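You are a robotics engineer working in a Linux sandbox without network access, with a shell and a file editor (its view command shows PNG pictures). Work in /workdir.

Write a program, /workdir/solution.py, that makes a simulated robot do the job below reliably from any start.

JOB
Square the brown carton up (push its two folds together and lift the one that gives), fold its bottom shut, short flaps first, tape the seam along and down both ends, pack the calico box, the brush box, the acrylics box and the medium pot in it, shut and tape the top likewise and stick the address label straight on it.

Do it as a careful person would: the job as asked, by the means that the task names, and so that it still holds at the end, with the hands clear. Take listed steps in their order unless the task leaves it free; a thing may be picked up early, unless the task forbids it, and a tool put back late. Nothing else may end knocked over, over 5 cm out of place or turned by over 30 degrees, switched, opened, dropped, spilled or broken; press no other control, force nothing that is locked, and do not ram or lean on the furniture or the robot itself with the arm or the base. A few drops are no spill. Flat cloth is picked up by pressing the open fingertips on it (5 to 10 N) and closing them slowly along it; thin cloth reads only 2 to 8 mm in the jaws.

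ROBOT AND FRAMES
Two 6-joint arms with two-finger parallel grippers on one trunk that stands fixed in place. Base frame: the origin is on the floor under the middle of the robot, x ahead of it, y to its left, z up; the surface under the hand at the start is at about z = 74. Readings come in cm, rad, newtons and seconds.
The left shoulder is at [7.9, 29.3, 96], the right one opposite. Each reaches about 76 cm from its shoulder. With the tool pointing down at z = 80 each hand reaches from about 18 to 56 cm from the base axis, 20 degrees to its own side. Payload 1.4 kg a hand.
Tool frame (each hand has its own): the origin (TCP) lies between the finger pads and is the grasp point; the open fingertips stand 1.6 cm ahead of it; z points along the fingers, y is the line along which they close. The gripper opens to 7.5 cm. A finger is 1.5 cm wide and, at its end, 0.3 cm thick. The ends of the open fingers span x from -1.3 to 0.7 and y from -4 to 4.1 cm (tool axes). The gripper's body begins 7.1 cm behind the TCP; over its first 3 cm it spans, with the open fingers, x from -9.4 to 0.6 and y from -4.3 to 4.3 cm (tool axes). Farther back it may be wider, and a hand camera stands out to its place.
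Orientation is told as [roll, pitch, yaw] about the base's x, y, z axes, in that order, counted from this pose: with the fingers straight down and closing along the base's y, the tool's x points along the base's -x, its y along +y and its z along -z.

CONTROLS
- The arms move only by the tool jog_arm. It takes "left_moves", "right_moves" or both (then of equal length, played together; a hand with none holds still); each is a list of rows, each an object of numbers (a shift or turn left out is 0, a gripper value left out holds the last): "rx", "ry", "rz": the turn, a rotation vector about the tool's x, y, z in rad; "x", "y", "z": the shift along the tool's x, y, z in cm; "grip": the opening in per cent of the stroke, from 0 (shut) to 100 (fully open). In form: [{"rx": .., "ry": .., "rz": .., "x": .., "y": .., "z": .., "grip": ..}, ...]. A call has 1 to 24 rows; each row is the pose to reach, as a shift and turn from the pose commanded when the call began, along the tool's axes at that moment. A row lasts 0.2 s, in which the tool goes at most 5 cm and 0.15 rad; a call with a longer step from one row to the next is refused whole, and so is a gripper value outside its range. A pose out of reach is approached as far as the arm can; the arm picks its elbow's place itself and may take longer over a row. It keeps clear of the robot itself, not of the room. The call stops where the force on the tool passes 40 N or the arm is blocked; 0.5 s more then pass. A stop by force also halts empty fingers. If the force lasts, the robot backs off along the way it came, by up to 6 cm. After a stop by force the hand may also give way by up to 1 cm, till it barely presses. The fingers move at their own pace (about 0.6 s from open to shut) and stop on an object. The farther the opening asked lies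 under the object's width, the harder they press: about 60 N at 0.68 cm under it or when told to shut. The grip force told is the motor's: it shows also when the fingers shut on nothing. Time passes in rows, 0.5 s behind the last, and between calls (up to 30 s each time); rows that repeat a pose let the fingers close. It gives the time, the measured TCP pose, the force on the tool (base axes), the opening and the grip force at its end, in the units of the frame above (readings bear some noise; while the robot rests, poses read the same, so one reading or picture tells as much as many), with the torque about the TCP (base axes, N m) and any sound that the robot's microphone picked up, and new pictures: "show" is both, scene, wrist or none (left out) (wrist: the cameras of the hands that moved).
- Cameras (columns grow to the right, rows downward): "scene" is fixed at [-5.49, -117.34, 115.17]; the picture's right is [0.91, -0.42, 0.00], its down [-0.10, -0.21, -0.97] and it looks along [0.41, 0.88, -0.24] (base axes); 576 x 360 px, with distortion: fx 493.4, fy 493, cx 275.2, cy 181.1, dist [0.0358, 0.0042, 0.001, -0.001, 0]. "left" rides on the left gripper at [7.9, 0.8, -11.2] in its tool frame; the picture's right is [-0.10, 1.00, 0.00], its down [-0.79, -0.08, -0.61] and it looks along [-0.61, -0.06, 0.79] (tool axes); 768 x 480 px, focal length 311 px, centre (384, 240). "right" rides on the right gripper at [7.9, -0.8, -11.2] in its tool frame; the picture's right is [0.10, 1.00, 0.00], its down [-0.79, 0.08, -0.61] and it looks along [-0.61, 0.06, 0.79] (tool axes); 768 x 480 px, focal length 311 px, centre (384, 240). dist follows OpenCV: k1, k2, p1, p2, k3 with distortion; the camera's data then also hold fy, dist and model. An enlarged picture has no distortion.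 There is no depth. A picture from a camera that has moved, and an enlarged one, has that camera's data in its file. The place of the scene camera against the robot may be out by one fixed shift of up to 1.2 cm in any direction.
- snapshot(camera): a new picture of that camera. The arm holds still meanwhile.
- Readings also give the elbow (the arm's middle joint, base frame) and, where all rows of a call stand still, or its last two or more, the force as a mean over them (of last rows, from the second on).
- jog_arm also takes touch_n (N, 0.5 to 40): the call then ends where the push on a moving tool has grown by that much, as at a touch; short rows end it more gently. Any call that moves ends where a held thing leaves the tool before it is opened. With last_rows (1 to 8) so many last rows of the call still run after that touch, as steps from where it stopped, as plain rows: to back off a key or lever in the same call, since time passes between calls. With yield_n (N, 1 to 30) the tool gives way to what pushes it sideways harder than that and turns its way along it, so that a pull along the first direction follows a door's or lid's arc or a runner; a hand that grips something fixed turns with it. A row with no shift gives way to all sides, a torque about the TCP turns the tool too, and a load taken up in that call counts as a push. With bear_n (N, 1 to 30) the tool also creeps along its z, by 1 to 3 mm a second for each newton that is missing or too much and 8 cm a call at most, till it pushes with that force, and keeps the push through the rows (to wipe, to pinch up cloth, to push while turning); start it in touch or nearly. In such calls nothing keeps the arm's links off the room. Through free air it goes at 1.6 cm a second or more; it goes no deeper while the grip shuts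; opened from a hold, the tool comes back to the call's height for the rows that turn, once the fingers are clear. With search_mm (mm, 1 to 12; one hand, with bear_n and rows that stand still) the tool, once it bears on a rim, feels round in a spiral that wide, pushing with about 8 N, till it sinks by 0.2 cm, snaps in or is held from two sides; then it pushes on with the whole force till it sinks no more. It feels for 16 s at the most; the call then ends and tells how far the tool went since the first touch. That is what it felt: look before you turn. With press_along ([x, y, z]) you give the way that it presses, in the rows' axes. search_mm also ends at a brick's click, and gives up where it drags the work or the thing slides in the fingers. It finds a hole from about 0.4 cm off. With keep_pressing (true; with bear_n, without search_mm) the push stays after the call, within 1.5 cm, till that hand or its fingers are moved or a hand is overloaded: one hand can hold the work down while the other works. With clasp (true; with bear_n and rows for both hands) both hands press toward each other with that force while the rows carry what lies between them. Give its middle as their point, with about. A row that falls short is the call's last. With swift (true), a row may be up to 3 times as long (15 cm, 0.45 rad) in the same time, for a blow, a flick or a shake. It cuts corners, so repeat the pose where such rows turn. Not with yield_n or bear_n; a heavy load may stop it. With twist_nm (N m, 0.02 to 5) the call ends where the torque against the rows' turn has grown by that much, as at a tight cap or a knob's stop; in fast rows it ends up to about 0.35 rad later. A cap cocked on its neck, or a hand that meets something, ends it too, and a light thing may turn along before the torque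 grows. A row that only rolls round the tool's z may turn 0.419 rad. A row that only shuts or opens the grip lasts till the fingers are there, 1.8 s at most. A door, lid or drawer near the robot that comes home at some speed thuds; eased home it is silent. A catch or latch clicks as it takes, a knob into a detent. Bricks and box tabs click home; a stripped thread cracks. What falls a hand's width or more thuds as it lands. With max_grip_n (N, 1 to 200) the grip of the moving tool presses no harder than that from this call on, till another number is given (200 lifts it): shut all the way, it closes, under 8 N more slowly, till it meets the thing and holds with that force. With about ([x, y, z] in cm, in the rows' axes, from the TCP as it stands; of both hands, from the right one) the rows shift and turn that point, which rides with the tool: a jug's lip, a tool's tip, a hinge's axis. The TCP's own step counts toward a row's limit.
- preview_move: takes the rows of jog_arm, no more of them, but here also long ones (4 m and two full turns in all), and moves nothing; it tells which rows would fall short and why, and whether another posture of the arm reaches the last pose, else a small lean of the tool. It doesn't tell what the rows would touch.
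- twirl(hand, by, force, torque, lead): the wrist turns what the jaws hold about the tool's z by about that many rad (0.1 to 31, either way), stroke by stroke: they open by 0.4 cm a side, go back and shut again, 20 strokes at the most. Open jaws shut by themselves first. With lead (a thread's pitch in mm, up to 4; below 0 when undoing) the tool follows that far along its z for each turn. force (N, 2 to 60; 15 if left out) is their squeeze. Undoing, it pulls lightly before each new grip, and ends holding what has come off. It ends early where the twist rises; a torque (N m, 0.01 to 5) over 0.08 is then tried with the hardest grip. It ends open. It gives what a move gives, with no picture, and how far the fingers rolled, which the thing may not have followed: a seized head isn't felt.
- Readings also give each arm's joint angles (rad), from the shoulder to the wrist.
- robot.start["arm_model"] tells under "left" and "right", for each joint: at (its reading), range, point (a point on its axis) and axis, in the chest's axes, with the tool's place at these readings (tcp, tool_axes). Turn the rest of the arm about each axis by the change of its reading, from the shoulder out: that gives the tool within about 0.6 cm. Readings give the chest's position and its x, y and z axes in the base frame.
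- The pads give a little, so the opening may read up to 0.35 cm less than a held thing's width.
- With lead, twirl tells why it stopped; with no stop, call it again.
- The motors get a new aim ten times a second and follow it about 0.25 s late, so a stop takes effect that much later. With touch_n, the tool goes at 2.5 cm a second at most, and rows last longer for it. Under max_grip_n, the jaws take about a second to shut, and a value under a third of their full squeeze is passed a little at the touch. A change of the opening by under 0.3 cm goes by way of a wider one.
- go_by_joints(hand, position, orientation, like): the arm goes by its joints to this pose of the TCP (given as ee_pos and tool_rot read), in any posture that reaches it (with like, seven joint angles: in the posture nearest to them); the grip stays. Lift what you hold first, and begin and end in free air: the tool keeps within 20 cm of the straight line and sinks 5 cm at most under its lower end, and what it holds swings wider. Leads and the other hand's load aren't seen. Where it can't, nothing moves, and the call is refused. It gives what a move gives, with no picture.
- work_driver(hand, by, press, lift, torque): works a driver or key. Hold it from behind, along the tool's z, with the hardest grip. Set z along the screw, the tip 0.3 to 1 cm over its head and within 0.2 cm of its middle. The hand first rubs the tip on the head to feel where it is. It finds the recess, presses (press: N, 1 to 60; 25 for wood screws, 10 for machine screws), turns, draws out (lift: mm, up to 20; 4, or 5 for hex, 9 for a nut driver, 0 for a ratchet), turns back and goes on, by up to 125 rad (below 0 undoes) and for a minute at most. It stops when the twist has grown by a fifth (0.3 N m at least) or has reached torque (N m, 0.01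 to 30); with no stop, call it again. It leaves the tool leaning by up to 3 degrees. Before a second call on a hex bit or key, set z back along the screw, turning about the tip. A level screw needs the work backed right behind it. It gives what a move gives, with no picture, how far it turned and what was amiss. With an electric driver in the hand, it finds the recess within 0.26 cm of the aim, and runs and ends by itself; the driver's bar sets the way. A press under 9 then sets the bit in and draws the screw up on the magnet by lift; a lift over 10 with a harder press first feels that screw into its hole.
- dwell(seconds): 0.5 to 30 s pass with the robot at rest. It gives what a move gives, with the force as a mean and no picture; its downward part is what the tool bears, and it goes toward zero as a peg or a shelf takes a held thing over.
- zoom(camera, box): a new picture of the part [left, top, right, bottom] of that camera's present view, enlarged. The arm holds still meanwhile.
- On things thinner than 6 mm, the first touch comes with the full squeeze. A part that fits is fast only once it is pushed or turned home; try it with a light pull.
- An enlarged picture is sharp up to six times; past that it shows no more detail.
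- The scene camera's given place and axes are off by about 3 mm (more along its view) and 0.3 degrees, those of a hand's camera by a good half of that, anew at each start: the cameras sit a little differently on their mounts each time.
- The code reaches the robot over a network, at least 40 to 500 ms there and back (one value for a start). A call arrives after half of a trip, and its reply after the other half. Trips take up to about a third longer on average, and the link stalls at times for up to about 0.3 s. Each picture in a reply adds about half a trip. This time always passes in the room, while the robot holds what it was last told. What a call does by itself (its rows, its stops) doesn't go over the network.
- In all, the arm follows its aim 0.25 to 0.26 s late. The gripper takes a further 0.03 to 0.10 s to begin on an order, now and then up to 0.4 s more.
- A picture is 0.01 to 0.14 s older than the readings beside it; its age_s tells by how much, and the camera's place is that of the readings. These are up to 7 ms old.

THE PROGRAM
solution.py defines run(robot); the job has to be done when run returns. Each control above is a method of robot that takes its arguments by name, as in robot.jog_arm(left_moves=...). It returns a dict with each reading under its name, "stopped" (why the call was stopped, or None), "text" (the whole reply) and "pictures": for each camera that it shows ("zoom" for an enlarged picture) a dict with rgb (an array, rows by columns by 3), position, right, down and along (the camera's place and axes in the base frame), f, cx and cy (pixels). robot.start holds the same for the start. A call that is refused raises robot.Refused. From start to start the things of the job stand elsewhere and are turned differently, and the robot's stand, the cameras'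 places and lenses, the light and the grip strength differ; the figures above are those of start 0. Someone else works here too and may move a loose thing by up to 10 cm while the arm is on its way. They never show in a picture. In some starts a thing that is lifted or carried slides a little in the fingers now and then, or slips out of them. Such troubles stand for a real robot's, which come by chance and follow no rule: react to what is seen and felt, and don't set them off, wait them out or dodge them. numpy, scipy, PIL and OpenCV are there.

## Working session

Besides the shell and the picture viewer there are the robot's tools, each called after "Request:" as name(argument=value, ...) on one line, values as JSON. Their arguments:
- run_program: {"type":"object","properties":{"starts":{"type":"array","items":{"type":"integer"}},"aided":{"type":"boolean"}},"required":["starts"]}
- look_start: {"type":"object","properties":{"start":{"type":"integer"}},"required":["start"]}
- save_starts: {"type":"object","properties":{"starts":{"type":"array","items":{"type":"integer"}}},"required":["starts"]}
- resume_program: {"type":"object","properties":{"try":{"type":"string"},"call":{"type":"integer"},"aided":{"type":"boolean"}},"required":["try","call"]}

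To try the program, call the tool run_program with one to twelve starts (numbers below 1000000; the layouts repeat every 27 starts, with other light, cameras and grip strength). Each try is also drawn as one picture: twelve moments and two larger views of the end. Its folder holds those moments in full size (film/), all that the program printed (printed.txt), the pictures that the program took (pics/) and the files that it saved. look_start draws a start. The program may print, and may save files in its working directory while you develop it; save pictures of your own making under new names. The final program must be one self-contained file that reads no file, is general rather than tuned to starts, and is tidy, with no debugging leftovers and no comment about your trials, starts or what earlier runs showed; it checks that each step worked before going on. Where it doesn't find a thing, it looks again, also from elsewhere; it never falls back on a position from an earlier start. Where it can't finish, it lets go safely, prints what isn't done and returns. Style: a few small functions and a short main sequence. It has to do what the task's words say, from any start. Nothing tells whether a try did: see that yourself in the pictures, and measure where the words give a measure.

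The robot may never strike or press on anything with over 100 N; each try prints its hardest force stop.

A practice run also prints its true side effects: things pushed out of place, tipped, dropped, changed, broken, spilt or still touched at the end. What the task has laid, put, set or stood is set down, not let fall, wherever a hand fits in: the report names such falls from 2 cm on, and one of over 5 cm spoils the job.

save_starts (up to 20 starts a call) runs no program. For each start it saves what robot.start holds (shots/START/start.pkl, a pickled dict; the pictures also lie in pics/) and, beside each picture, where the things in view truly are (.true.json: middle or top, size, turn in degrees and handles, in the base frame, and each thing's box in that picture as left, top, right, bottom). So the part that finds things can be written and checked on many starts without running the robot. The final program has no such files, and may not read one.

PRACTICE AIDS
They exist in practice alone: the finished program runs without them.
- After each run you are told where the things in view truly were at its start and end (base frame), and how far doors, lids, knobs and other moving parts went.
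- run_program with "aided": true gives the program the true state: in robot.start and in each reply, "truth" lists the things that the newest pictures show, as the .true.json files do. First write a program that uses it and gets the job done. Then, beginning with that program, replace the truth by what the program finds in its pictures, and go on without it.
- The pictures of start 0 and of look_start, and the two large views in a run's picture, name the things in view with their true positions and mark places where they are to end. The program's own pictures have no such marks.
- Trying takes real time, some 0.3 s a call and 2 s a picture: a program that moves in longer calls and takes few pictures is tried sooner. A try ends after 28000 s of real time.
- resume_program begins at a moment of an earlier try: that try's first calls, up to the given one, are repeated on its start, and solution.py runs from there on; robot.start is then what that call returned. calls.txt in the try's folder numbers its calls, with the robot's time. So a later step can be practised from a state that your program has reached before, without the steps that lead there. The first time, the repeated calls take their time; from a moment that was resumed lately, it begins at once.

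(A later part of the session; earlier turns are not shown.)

Request:
run_program(starts=[10,16,24,25], aided=true)

```text
start 10: the program ran to its end; ended at 1053 s after 399 calls; force stops 1, the hardest at 46 N; side effects: kit calico is still touched; picture: runs/108_start10/film.png
truly, at the start (base frame, cm): brown carton middle [49.7, -22.2, 74.2], turned -78.0 degrees; calico box middle [43.6, -5.1, 75.8], turned 3.0 degrees; brown carton inside top [45.6, -23.0, 81.8], turned -78.0 degrees; brush box middle [44.4, 0.4, 75.0], turned 13.0 degrees; acrylics box middle [33.1, 7.5, 75.7], turned 5.0 degrees; medium pot middle [53.3, 13.7, 75.9], turned 61.0 degrees; address label middle [60.4, 4.8, 81.5], turned -70.0 degrees; brown carton left bottom flap middle [41.0, -20.4, 74.8], turned to 0.0 degrees (shut 90.0, open 0.0); brown carton front bottom flap middle [41.3, -23.9, 74.2], turned to 0.0 degrees (shut 90.0, open 0.0); brown carton left wall middle [49.0, -18.7, 74.8], turned to 2.0 degrees (shut 90.0, open 0.0); brown carton back bottom flap middle [44.3, -38.6, 75.1], turned to 0.0 degrees (shut 90.0, open 0.0); brown carton right bottom flap middle [45.4, -42.0, 74.4], turned to -0.0 degrees (shut 90.0, open 0.0); brown carton left top flap middle [57.1, -17.1, 74.8], turned to 0.0 degrees (shut 90.0, open 0.0); brown carton back wall middle [52.7, -36.9, 75.1], turned to 178.0 degrees (shut 90.0, open 0.0); brown carton front top flap middle [58.2, -20.4, 74.2], turned to 0.0 degrees (shut 90.0, open 0.0); label feeder middle [64.0, 6.1, 77.7], turned -70.0 degrees
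truly, at the end (base frame, cm): brown carton middle [39.9, -19.9, 86.4], turned -46.0 degrees; calico box middle [25.4, -39.1, 104.4], turned 153.0 degrees; brown carton inside top [45.4, -14.5, 90.6], turned -46.0 degrees; brush box middle [36.1, 23.4, 75.0], turned 13.0 degrees; acrylics box middle [33.1, 7.5, 75.7], turned 5.0 degrees; medium pot middle [53.3, 13.7, 75.9], turned 61.0 degrees; address label middle [60.4, 4.8, 81.5], turned -70.0 degrees; used round brush middle [24.1, 46.7, 84.1], turned -45.0 degrees; used flat brush middle [25.1, 47.0, 84.6], turned -45.0 degrees; used filbert brush middle [25.2, 48.2, 83.6], turned -45.0 degrees; brown brush pot middle [23.3, 48.8, 80.2], turned -45.0 degrees; brown carton front bottom flap middle [42.7, -17.2, 91.2], turned to 89.9 degrees (shut 90.0, open 0.0); brown carton right bottom flap middle [50.5, -19.8, 90.8], turned to 89.7 degrees (shut 90.0, open 0.0); brown carton front top flap middle [39.9, -19.9, 77.8], turned to -0.7 degrees (shut 90.0, open 0.0); brown carton left bottom flap middle [40.3, -9.2, 90.8], turned to 89.7 degrees (shut 90.0, open 0.0); brown carton right wall middle [53.2, -22.5, 86.4], turned to 90.1 degrees (shut 90.0, open 0.0)
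truly, parts that move: brown carton left bottom flap turns from 90 (shut) to 0 (open) degrees: 0 at the start, 0 to 111.7 on the way, 89.7 at the end; brown carton front bottom flap turns from 90 (shut) to 0 (open) degrees: 0 at the start, 0 to 90.3 on the way, 89.9 at the end; brown carton left wall turns from 90 (shut) to 0 (open) degrees: 2 at the start, 2 to 135 on the way, 90.1 at the end; brown carton back bottom flap turns from 90 (shut) to 0 (open) degrees: 0 at the start, 0 to 89.9 on the way, 89.3 at the end; brown carton right bottom flap turns from 90 (shut) to 0 (open) degrees: -0 at the start, -0 to 116.3 on the way, 89.7 at the end; brown carton left top flap turns from 90 (shut) to 0 (open) degrees: 0 at the start, 0 to 8.8 on the way, 1.4 at the end; brown carton back wall turns from 90 (shut) to 0 (open) degrees: 178 at the start, 45 to 178 on the way, 89.9 at the end; brown carton front top flap turns from 90 (shut) to 0 (open) degrees: 0 at the start, -4.3 to 3.8 on the way, -0.7 at the end

start 16: the program ran to its end; ended at 880 s after 325 calls; force stops 0; side effects: none; picture: runs/108_start16/film.png
truly, at the start (base frame, cm): brown carton middle [47.9, -12.0, 74.2], turned -74.0 degrees; calico box middle [39.8, 4.5, 75.8], turned 20.0 degrees; brown carton inside top [43.8, -13.2, 81.8], turned -74.0 degrees; brush box middle [38.9, 25.7, 75.0], turned -47.0 degrees; acrylics box middle [34.2, 15.8, 75.7], turned 18.0 degrees; medium pot middle [27.4, 26.7, 75.9], turned 160.0 degrees; address label middle [53.3, 22.9, 81.5], turned -71.0 degrees; brown carton left bottom flap middle [39.0, -10.9, 74.8], turned to 0.0 degrees (shut 90.0, open 0.0); brown carton front bottom flap middle [39.6, -14.4, 74.2], turned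 to 0.0 degrees (shut 90.0, open 0.0); brown carton left wall middle [46.9, -8.7, 74.8], turned to 2.0 degrees (shut 90.0, open 0.0); label feeder middle [56.9, 24.1, 77.7], turned -71.0 degrees; brown carton back bottom flap middle [43.7, -28.8, 75.1], turned to 0.0 degrees (shut 90.0, open 0.0); brown carton right bottom flap middle [45.1, -32.1, 74.4], turned to -0.0 degrees (shut 90.0, open 0.0); brown carton left top flap middle [54.8, -6.4, 74.8], turned to 0.0 degrees (shut 90.0, open 0.0); brown carton back wall middle [52.0, -26.4, 75.1], turned to 178.0 degrees (shut 90.0, open 0.0); brown carton front top flap middle [56.2, -9.7, 74.2], turned to 0.0 degrees (shut 90.0, open 0.0)
truly, at the end (base frame, cm): brown carton middle [46.0, -28.4, 86.4], turned -35.0 degrees; calico box middle [39.8, 4.5, 75.8], turned 20.0 degrees; brown carton inside top [50.4, -22.1, 90.6], turned -35.0 degrees; acrylics box middle [34.2, 15.8, 75.7], turned 18.0 degrees; medium pot middle [27.4, 26.7, 75.9], turned 160.0 degrees; address label middle [53.3, 22.9, 81.5], turned -71.0 degrees; brown carton left bottom flap middle [44.2, -17.7, 90.8], turned to 89.9 degrees (shut 90.0, open 0.0); brown carton left wall middle [41.0, -15.6, 86.4], turned to 91.2 degrees (shut 90.0, open 0.0); brown carton back bottom flap middle [52.3, -18.8, 91.2], turned to 90.1 degrees (shut 90.0, open 0.0); brown carton front bottom flap middle [48.2, -25.3, 91.2], turned to 90.2 degrees (shut 90.0, open 0.0); brown carton left top flap middle [41.0, -15.6, 78.2], turned to 0.0 degrees (shut 90.0, open 0.0); brown carton back wall middle [54.5, -15.6, 86.4], turned to 88.8 degrees (shut 90.0, open 0.0); brown carton right bottom flap middle [56.2, -26.3, 90.8], turned to 89.9 degrees (shut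 90.0, open 0.0); brown carton front top flap middle [46.0, -28.4, 77.8], turned to 1.3 degrees (shut 90.0, open 0.0); brown carton back top flap middle [54.4, -15.7, 77.8], turned to 1.1 degrees (shut 90.0, open 0.0); brown carton right wall middle [59.4, -28.4, 86.4], turned to 91.2 degrees (shut 90.0, open 0.0)
truly, parts that move: brown carton left bottom flap turns from 90 (shut) to 0 (open) degrees: 0 at the start, 0 to 109 on the way, 89.9 at the end; brown carton front bottom flap turns from 90 (shut) to 0 (open) degrees: 0 at the start, -0.2 to 90.3 on the way, 90.2 at the end; brown carton left wall turns from 90 (shut) to 0 (open) degrees: 2 at the start, 2 to 135 on the way, 91.2 at the end; brown carton back bottom flap turns from 90 (shut) to 0 (open) degrees: 0 at the start, -1.3 to 90.3 on the way, 90.1 at the end; brown carton right bottom flap turns from 90 (shut) to 0 (open) degrees: -0 at the start, -0 to 118.2 on the way, 89.9 at the end; brown carton left top flap turns from 90 (shut) to 0 (open) degrees: 0 at the start, 0 to 0 on the way, 0 at the end; brown carton back wall turns from 90 (shut) to 0 (open) degrees: 178 at the start, 45 to 178 on the way, 88.8 at the end; brown carton front top flap turns from 90 (shut) to 0 (open) degrees: 0 at the start, -0.3 to 6 on the way, 1.3 at the end

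start 24: the program ran to its end; ended at 1245 s after 522 calls; force stops 0; side effects: kit carton back top is still touched; kit carton front top is still touched; picture: runs/108_start24/film.png
truly, at the start (base frame, cm): brown carton middle [53.8, -16.2, 74.2], turned -85.0 degrees; calico box middle [40.3, -0.6, 75.8], turned 12.0 degrees; brown carton inside top [49.6, -16.6, 81.8], turned -85.0 degrees; brush box middle [39.9, 4.5, 75.0], turned 8.0 degrees; acrylics box middle [43.7, 22.1, 75.7], turned 93.0 degrees; medium pot middle [28.4, 12.0, 75.9], turned -133.0 degrees; address label middle [54.6, 11.4, 81.5], turned -97.0 degrees; brown carton left bottom flap middle [45.3, -13.4, 74.8], turned to 0.0 degrees (shut 90.0, open 0.0); brown carton front bottom flap middle [45.2, -16.9, 74.2], turned to 0.0 degrees (shut 90.0, open 0.0); brown carton back bottom flap middle [46.4, -31.8, 75.1], turned to 0.0 degrees (shut 90.0, open 0.0); label feeder middle [58.4, 10.9, 77.7], turned -97.0 degrees; brown carton left wall middle [53.5, -12.7, 74.8], turned to 2.0 degrees (shut 90.0, open 0.0); brown carton right bottom flap middle [47.1, -35.3, 74.4], turned to -0.0 degrees (shut 90.0, open 0.0); brown carton back wall middle [55.0, -31.1, 75.1], turned to 178.0 degrees (shut 90.0, open 0.0); used round brush middle [20.6, 50.2, 84.1], turned -45.0 degrees; used flat brush middle [21.6, 50.6, 84.6], turned -45.0 degrees
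truly, at the end (base frame, cm): brown carton middle [51.3, -8.7, 79.0], turned -40.0 degrees; calico box middle [43.2, -17.1, 76.5], turned 141.0 degrees; brush box middle [43.0, -17.8, 79.3], turned -41.0 degrees; acrylics box middle [47.1, -12.0, 76.4], turned 140.0 degrees; medium pot middle [47.1, -12.0, 80.0], turned 125.0 degrees; address label middle [54.6, 11.4, 81.5], turned -97.0 degrees; brown carton right top flap middle [51.9, -19.2, 83.4], turned to 90.0 degrees (shut 90.0, open 0.0); brown carton left top flap middle [40.6, -9.8, 83.4], turned to 90.0 degrees (shut 90.0, open 0.0); brown carton back top flap middle [43.6, -17.3, 83.8], turned to 90.3 degrees (shut 90.0, open 0.0); brown carton left wall middle [37.7, -7.3, 79.0], turned to 91.0 degrees (shut 90.0, open 0.0); brown carton front top flap middle [49.0, -11.4, 85.1], turned to 70.2 degrees (shut 90.0, open 0.0); brown carton right wall middle [54.8, -21.7, 79.0], turned to 91.0 degrees (shut 90.0, open 0.0); brown carton back wall middle [41.2, -20.3, 79.0], turned to 89.0 degrees (shut 90.0, open 0.0); brown carton right bottom flap middle [51.9, -19.2, 74.5], turned to 89.7 degrees (shut 90.0, open 0.0); brown carton back bottom flap middle [43.6, -17.3, 74.2], turned to 90.0 degrees (shut 90.0, open 0.0); label feeder middle [58.4, 10.9, 77.7], turned -97.0 degrees
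truly, parts that move: brown carton left bottom flap turns from 90 (shut) to 0 (open) degrees: 0 at the start, 0 to 105.2 on the way, 89.7 at the end; brown carton front bottom flap turns from 90 (shut) to 0 (open) degrees: 0 at the start, -0.1 to 90.3 on the way, 90 at the end; brown carton back bottom flap turns from 90 (shut) to 0 (open) degrees: 0 at the start, -0.8 to 90.2 on the way, 90 at the end; brown carton left wall turns from 90 (shut) to 0 (open) degrees: 2 at the start, 2 to 135 on the way, 91 at the end; brown carton right bottom flap turns from 90 (shut) to 0 (open) degrees: -0 at the start, -0 to 118.4 on the way, 89.7 at the end; brown carton back wall turns from 90 (shut) to 0 (open) degrees: 178 at the start, 45 to 178 on the way, 89 at the end; brown carton left top flap turns from 90 (shut) to 0 (open) degrees: 0 at the start, 0 to 104.3 on the way, 90 at the end; brown carton front top flap turns from 90 (shut) to 0 (open) degrees: 0 at the start, -1.5 to 70.2 on the way, 70.2 at the end

start 25: the program ran to its end; ended at 777 s after 370 calls; force stops 0; side effects: none; picture: runs/108_start25/film.png
truly, at the start (base frame, cm): brown carton middle [48.7, -12.6, 74.2], turned -87.0 degrees; calico box middle [36.6, 0.4, 75.8], turned 16.0 degrees; brown carton inside top [44.5, -12.9, 81.8], turned -87.0 degrees; brush box middle [36.8, 6.3, 75.0], turned 11.0 degrees; acrylics box middle [27.7, 18.4, 75.7], turned -111.0 degrees; medium pot middle [46.3, 25.9, 75.9], turned 19.0 degrees; address label middle [53.1, 14.5, 81.5], turned -98.0 degrees; brown carton left bottom flap middle [40.2, -9.6, 74.8], turned to 0.0 degrees (shut 90.0, open 0.0); brown carton front bottom flap middle [40.0, -13.1, 74.2], turned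 to 0.0 degrees (shut 90.0, open 0.0); brown carton left wall middle [48.5, -9.1, 74.8], turned to 2.0 degrees (shut 90.0, open 0.0); brown carton back bottom flap middle [40.9, -28.1, 75.1], turned to 0.0 degrees (shut 90.0, open 0.0); label feeder middle [56.9, 14.0, 77.7], turned -98.0 degrees; brown carton right bottom flap middle [41.5, -31.6, 74.4], turned to -0.0 degrees (shut 90.0, open 0.0); brown carton back wall middle [49.5, -27.6, 75.1], turned to 178.0 degrees (shut 90.0, open 0.0); brown carton left top flap middle [56.7, -8.6, 74.8], turned to 0.0 degrees (shut 90.0, open 0.0); brown carton front top flap middle [57.3, -12.1, 74.2], turned to 0.0 degrees (shut 90.0, open 0.0)
truly, at the end (base frame, cm): brown carton middle [50.8, -9.2, 79.0], turned -44.0 degrees; calico box middle [24.5, 0.6, 75.8], turned 110.0 degrees; brush box middle [36.8, 6.3, 75.0], turned 11.0 degrees; acrylics box middle [27.7, 18.4, 75.7], turned -111.0 degrees; medium pot middle [46.3, 25.9, 75.9], turned 19.0 degrees; address label middle [53.1, 14.5, 81.5], turned -98.0 degrees; brown carton left top flap middle [37.5, -7.0, 87.2], turned to 1.4 degrees (shut 90.0, open 0.0); brown carton left wall middle [37.4, -7.0, 79.0], turned to 89.8 degrees (shut 90.0, open 0.0); brown carton back top flap middle [40.1, -20.2, 87.6], turned to 0.9 degrees (shut 90.0, open 0.0); brown carton back wall middle [40.1, -20.3, 79.0], turned to 90.2 degrees (shut 90.0, open 0.0); brown carton back bottom flap middle [42.7, -17.5, 74.2], turned to 90.1 degrees (shut 90.0, open 0.0); brown carton front top flap middle [50.7, -9.3, 87.6], turned to 1.1 degrees (shut 90.0, open 0.0); used round brush middle [17.0, 53.8, 84.1], turned -45.0 degrees; used flat brush middle [18.0, 54.1, 84.6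], turned -45.0 degrees; brown brush pot middle [16.3, 55.9, 80.2], turned -45.0 degrees; label feeder middle [56.9, 14.0, 77.7], turned -98.0 degrees
truly, parts that move: brown carton left bottom flap turns from 90 (shut) to 0 (open) degrees: 0 at the start, 0 to 108.9 on the way, 89.8 at the end; brown carton front bottom flap turns from 90 (shut) to 0 (open) degrees: 0 at the start, -1.4 to 90.3 on the way, 90.1 at the end; brown carton left wall turns from 90 (shut) to 0 (open) degrees: 2 at the start, 2 to 135 on the way, 89.8 at the end; brown carton back bottom flap turns from 90 (shut) to 0 (open) degrees: 0 at the start, -1.2 to 90.3 on the way, 90.1 at the end; brown carton right bottom flap turns from 90 (shut) to 0 (open) degrees: -0 at the start, -0 to 114.8 on the way, 89.8 at the end; brown carton back wall turns from 90 (shut) to 0 (open) degrees: 178 at the start, 45 to 178 on the way, 90.2 at the end; brown carton left top flap turns from 90 (shut) to 0 (open) degrees: 0 at the start, 0 to 1.5 on the way, 1.4 at the end; brown carton front top flap turns from 90 (shut) to 0 (open) degrees: 0 at the start, 0 to 5.2 on the way, 1.1 at the end
```

```bash
cd /workdir && ./ms 108
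```

```text
## runs/108_start10
tape 49,50,52,53,54,54,56,56,55,56,57,59,13,12,12,57,54,49
Mishap: the carton does not stand as it should.
   at [282] stand_carton
   [316] !! stopped in row 12 (right hand): the force on the tool passed its limit at 46 N
Mishap: stopped in row 12 (right hand): the force on the tool passed its limit at 46 N (the readings are from after the stop); the commanded pose is now the measured one.
   at [316] pack_goods>pack>lower_in>move
   [320] !! right hand out of reach: row 1 (row 1: meet the other arm; short by 0.7 cm and 0.07 rad)
   [322] !! right hand out of reach: row 1 (row 1: meet the other arm; short by 0.6 cm and 0.052 rad)
   [324] !! right hand out of reach: row 1 (row 1: meet the other arm; short by 0.7 cm and 0.052 rad)
   [326] !! right hand out of reach: row 1 (row 1: meet the other arm; short by 0.5 cm and 0.052 rad)
   [328] !! right hand out of reach: row 1 (row 1: meet the other arm; short by 0.6 cm and 0.052 rad)
   [330] !! right hand out of reach: row 1 (row 1: meet the other arm; short by 0.6 cm and 0.052 rad)
   [332] !! right hand out of reach: row 1 (row 1: meet the other arm; short by 0.7 cm and 0.052 rad)
   [334] !! right hand out of reach: row 1 (row 1: meet the other arm; short by 0.6 cm and 0.035 rad)
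   [336] !! right hand out of reach: row 1 (row 1: meet the other arm; short by 0.5 cm and 0.035 rad)
   [338] !! right hand out of reach: row 1 (row 1: meet the other arm; short by 0.6 cm and 0.035 rad)
   [340] !! right hand out of reach: row 1 (row 1: meet the other arm; short by 1.4 cm and 0.087 rad)
   [343] !! right hand out of reach: row 1 (row 1: meet the other arm; short by 1.2 cm and 0.07 rad)
   [346] !! right hand out of reach: row 1 (row 1: meet the other arm; short by 1.2 cm and 0.07 rad)
   [349] !! right hand out of reach: row 1 (row 1: meet the other arm; short by 1.0 cm and 0.052 rad)
   [352] !! right hand out of reach: row 1 (row 1: meet the other arm; short by 1.0 cm and 0.052 rad)
   [355] !! right hand out of reach: row 1 (row 1: meet the other arm; short by 1.0 cm and 0.052 rad)
   [358] !! left hand out of reach: row 1 (row 1: meet the other arm; short by 0.3 cm and 0.017 rad) / right hand out of reach: row 1 (row 1: meet the other arm; short by
   [361] !! left hand out of reach: row 1 (row 1: meet the other arm; short by 0.4 cm and 0.017 rad) / right hand out of reach: row 1 (row 1: meet the other arm; short by
   [364] !! left hand out of reach: row 1 (row 1: meet the other arm; short by 0.4 cm and 0.017 rad) / right hand out of reach: row 1 (row 1: meet the other arm; short by
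   [367] !! left hand out of reach: row 1 (row 1: meet the other arm; short by 0.3 cm and 0.017 rad) / right hand out of reach: row 1 (row 1: meet the other arm; short by
[376] find calico FAILED s0.37 36.7,16.0,1.1  err 11.3,55.1,27.1 
[378] find calico FAILED s0.46 36.7,16.0,1.1  err 11.3,55.1,27.1 
   [379] !! left hand out of reach: row 18 (row 18: meet the robot's body; short by 0.4 cm and 0.017 rad)
   [381] !! left hand out of reach: row 1 (row 1: meet the robot's body; short by 1.3 cm and 0.07 rad)
   [383] !! left hand out of reach: row 1 (row 1: meet the robot's body; short by 1.0 cm and 0.07 rad)
   [385] !! left hand out of reach: row 1 (row 1: meet the robot's body; short by 1.2 cm and 0.07 rad)
   [387] !! left hand out of reach: row 1 (row 1: meet the robot's body; short by 1.1 cm and 0.07 rad)
   [389] !! left hand out of reach: row 1 (row 1: meet the robot's body; short by 1.2 cm and 0.07 rad)
   [391] !! left hand out of reach: row 1 (row 1: meet the robot's body; short by 1.2 cm and 0.07 rad)
   [393] !! left hand out of reach: row 1 (row 1: meet the robot's body; short by 1.2 cm and 0.07 rad)
   [395] !! left hand out of reach: row 1 (row 1: meet the robot's body; short by 1.2 cm and 0.07 rad)
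   [397] !! left hand out of reach: row 1 (row 1: meet the robot's body; short by 1.2 cm and 0.07 rad)
Mishap: out of reach, approached as far as the arm can: row 1 (row 1: the arm would meet the robot's body; short by 1.2 cm and 0.07 rad).
   at [398] pack_goods>pack>locate>look_at>visit>travel>swing
EXC Abort() experiment:1966 > steps:1964 > persevere:1760 > note_mishap:1894
end 399 calls 1051 s real 926 cpu 65
## runs/108_start16
[131] find tape g FAILED s0.57 57.5,-50.4,35.9  err 0,-.2,-.1 
tape 0,0,0,0,1,0,1,54,51,54,53,56,12,12,10,63,2,3
Mishap: the tape does not cover the seam and both ends.
   at [180] close_carton
[206] find tape g FAILED s0.51 57.3,-49.9,36.1  err -.1,.0,1.1 
   [230] !! stopped in row 4 (left hand): blocked (hand on something outside)
tape 44,46,47,49,49,51,50,49,51,48,12,1,11,9,11,58,56,49
Mishap: the tape does not cover the seam and both ends.
   at [253] close_carton
[279] find tape g FAILED s0.56 57.4,-49.3,36.2  err 0,.3,-.8 
   [297] !! stopped in row 9 (left hand): blocked (hand on something outside)
   [298] !! stopped in row 6 (left hand): blocked (hand on something outside)
tape 39,43,44,47,49,49,51,51,53,54,53,36,4,4,8,63,60,57
Mishap: the tape does not cover the seam and both ends.
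   at [324] close_carton
EXC Abort() experiment:1966 > steps:1964 > persevere:1760 > note_mishap:1894
end 325 calls 879 s real 820 cpu 64
## runs/108_start24
   [30] !! right hand out of reach: row 11 (row 11: meet the robot's body; short by 0.6 cm and 0.0 rad)
   [32] !! right hand out of reach: row 1 (row 1: meet the robot's body; short by 1.1 cm and 0.017 rad)
   [34] !! right hand out of reach: row 1 (row 1: meet the robot's body; short by 1.2 cm and 0.017 rad)
   [36] !! right hand out of reach: row 1 (row 1: meet the robot's body; short by 2.2 cm and 0.017 rad)
   [38] !! right hand out of reach: row 1 (row 1: meet the robot's body; short by 3.2 cm and 0.017 rad)
   [40] !! right hand out of reach: row 1 (row 1: meet the robot's body; short by 4.0 cm and 0.017 rad)
   [42] !! right hand out of reach: row 1 (row 1: meet the robot's body; short by 2.1 cm and 0.017 rad)
   [44] !! right hand out of reach: row 1 (row 1: meet the robot's body; short by 2.1 cm and 0.017 rad)
   [46] !! right hand out of reach: row 1 (row 1: meet the robot's body; short by 2.1 cm and 0.017 rad)
   [48] !! right hand out of reach: row 1 (row 1: meet the robot's body; short by 2.1 cm and 0.017 rad)
   [50] !! right hand out of reach: row 1 (row 1: meet the robot's body; short by 2.0 cm and 0.017 rad)
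   [52] !! right hand out of reach: row 1 (row 1: meet the robot's body; short by 2.1 cm and 0.017 rad)
   [54] !! right hand out of reach: row 1 (row 1: meet the robot's body; short by 2.0 cm and 0.017 rad)
Mishap: out of reach, approached as far as the arm can: row 1 (row 1: the arm would meet the robot's body; short by 2.0 cm and 0.017 rad).
   at [55] make_room>set_aside>carry>put_down>move
[196] find carton FAILED s0.44 46.5,-15.9,-42.1,91.4 90,90,90,90 err .7,-.4,-.2,.4 91 F 90 89 90 90
tape 46,45,48,49,49,50,51,48,49,51,50,3,12,10,9,44,36,47
Mishap: the tape does not cover the seam and both ends.
   at [261] close_carton
[277] find carton FAILED s0.60 47.8,-17.1,-37.0,90.4 90,90,90,90 err -.1,-.1,.7,-.6 91 F 90 90 90 90
tape 45,48,49,50,49,49,50,49,49,29,9,26,11,10,11,54,55,50
   [502] !! left hand out of reach: row 15 (row 15: meet the robot's body; short by 0.9 cm and 0.14 rad)
   [504] !! left hand out of reach: row 1 (row 1: meet the robot's body; short by 0.6 cm and 0.052 rad)
   [506] !! left hand out of reach: row 1 (row 1: meet the robot's body; short by 0.7 cm and 0.052 rad)
   [508] !! left hand out of reach: row 1 (row 1: meet the robot's body; short by 0.8 cm and 0.052 rad)
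   [510] !! left hand out of reach: row 1 (row 1: meet the robot's body; short by 0.8 cm and 0.052 rad)
   [512] !! left hand out of reach: row 1 (row 1: meet the robot's body; short by 0.8 cm and 0.052 rad)
   [514] !! left hand out of reach: row 1 (row 1: meet the robot's body; short by 0.7 cm and 0.052 rad)
   [516] !! left hand out of reach: row 1 (row 1: meet the robot's body; short by 0.8 cm and 0.052 rad)
   [518] !! left hand out of reach: row 1 (row 1: meet the robot's body; short by 0.8 cm and 0.052 rad)
   [520] !! left hand out of reach: row 1 (row 1: meet the robot's body; short by 0.8 cm and 0.052 rad)
Mishap: out of reach, approached as far as the arm can: row 1 (row 1: the arm would meet the robot's body; short by 0.8 cm and 0.052 rad).
   at [521] close_carton>fold_long_flaps>crease_long_flap>move
EXC Abort() experiment:1966 > steps:1964 > persevere:1760 > note_mishap:1894
end 522 calls 1244 s real 1102 cpu 81
## runs/108_start25
Mishap: the far flap is not folded.
   at [97] close_carton>crease_far_flap
tape 49,47,50,49,48,50,48,48,51,53,56,59,11,11,11,38,37,39
   [254] !! right hand out of reach: row 2 (row 2: meet the robot's body; short by 0.9 cm and 0.0 rad)
   [257] !! right hand out of reach: row 1 (row 1: meet the robot's body; short by 0.8 cm and 0.017 rad)
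   [260] !! right hand out of reach: row 1 (row 1: meet the robot's body; short by 0.6 cm and 0.017 rad)
   [263] !! right hand out of reach: row 1 (row 1: meet the robot's body; short by 0.7 cm and 0.017 rad)
   [267] !! right hand out of reach: row 1 (row 1: meet the robot's body; short by 3.1 cm and 0.017 rad)
   [270] !! right hand out of reach: row 1 (row 1: meet the robot's body; short by 0.8 cm and 0.0 rad)
   [273] !! right hand out of reach: row 1 (row 1: meet the robot's body; short by 1.6 cm and 0.017 rad)
   [276] !! right hand out of reach: row 1 (row 1: meet the robot's body; short by 1.4 cm and 0.017 rad)
   [279] !! right hand out of reach: row 1 (row 1: meet the robot's body; short by 1.4 cm and 0.017 rad)
   [282] !! right hand out of reach: row 1 (row 1: meet the robot's body; short by 1.8 cm and 0.017 rad)
   [285] !! right hand out of reach: row 1 (row 1: meet the robot's body; short by 3.6 cm and 0.052 rad)
   [288] !! right hand out of reach: row 1 (row 1: meet the robot's body; short by 3.9 cm and 0.07 rad)
   [291] !! right hand out of reach: row 1 (row 1: meet the robot's body; short by 1.7 cm and 0.035 rad)
   [294] !! right hand out of reach: row 1 (row 1: meet the robot's body; short by 3.9 cm and 0.07 rad)
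Mishap: out of reach, approached as far as the arm can: row 1 (row 1: the arm would meet the robot's body; short by 3.9 cm and 0.07 rad).
   at [296] pack_goods>pack>take>move
   [309] !! right hand out of reach: row 2 (row 2: meet the robot's body; short by 0.6 cm and 0.0 rad)
   [312] !! right hand out of reach: row 1 (row 1: meet the robot's body; short by 0.7 cm and 0.017 rad)
   [315] !! right hand out of reach: row 1 (row 1: meet the robot's body; short by 0.6 cm and 0.017 rad)
   [318] !! right hand out of reach: row 1 (row 1: meet the robot's body; short by 0.6 cm and 0.017 rad)
   [322] !! right hand out of reach: row 1 (row 1: meet the robot's body; short by 3.0 cm and 0.017 rad)
   [325] !! right hand out of reach: row 1 (row 1: meet the robot's body; short by 0.7 cm and 0.0 rad)
   [328] !! right hand out of reach: row 1 (row 1: meet the robot's body; short by 1.7 cm and 0.017 rad)
   [331] !! right hand out of reach: row 1 (row 1: meet the robot's body; short by 4.0 cm and 0.035 rad)
   [334] !! right hand out of reach: row 1 (row 1: meet the robot's body; short by 3.7 cm and 0.035 rad)
   [337] !! right hand out of reach: row 1 (row 1: meet the robot's body; short by 3.8 cm and 0.035 rad)
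   [340] !! right hand out of reach: row 1 (row 1: meet the robot's body; short by 3.0 cm and 0.035 rad)
   [343] !! right hand out of reach: row 1 (row 1: meet the robot's body; short by 2.9 cm and 0.035 rad)
   [346] !! right hand out of reach: row 1 (row 1: meet the robot's body; short by 2.9 cm and 0.035 rad)
   [349] !! right hand out of reach: row 1 (row 1: meet the robot's body; short by 3.0 cm and 0.035 rad)
   [352] !! right hand out of reach: row 1 (row 1: meet the robot's body; short by 2.8 cm and 0.035 rad)
   [355] !! right hand out of reach: row 1 (row 1: meet the robot's body; short by 2.7 cm and 0.035 rad)
   [358] !! right hand out of reach: row 1 (row 1: meet the robot's body; short by 2.8 cm and 0.035 rad)
   [361] !! right hand out of reach: row 1 (row 1: meet the robot's body; short by 3.2 cm and 0.052 rad)
   [364] !! right hand out of reach: row 1 (row 1: meet the robot's body; short by 2.7 cm and 0.052 rad)
   [367] !! right hand out of reach: row 1 (row 1: meet the robot's body; short by 2.8 cm and 0.052 rad)
Mishap: out of reach, approached as far as the arm can: row 1 (row 1: the arm would meet the robot's body; short by 2.8 cm and 0.052 rad).
   at [369] pack_goods>pack>take>settle
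EXC Abort() experiment:1966 > steps:1964 > persevere:1760 > note_mishap:1894
end 370 calls 776 s real 670 cpu 60
```

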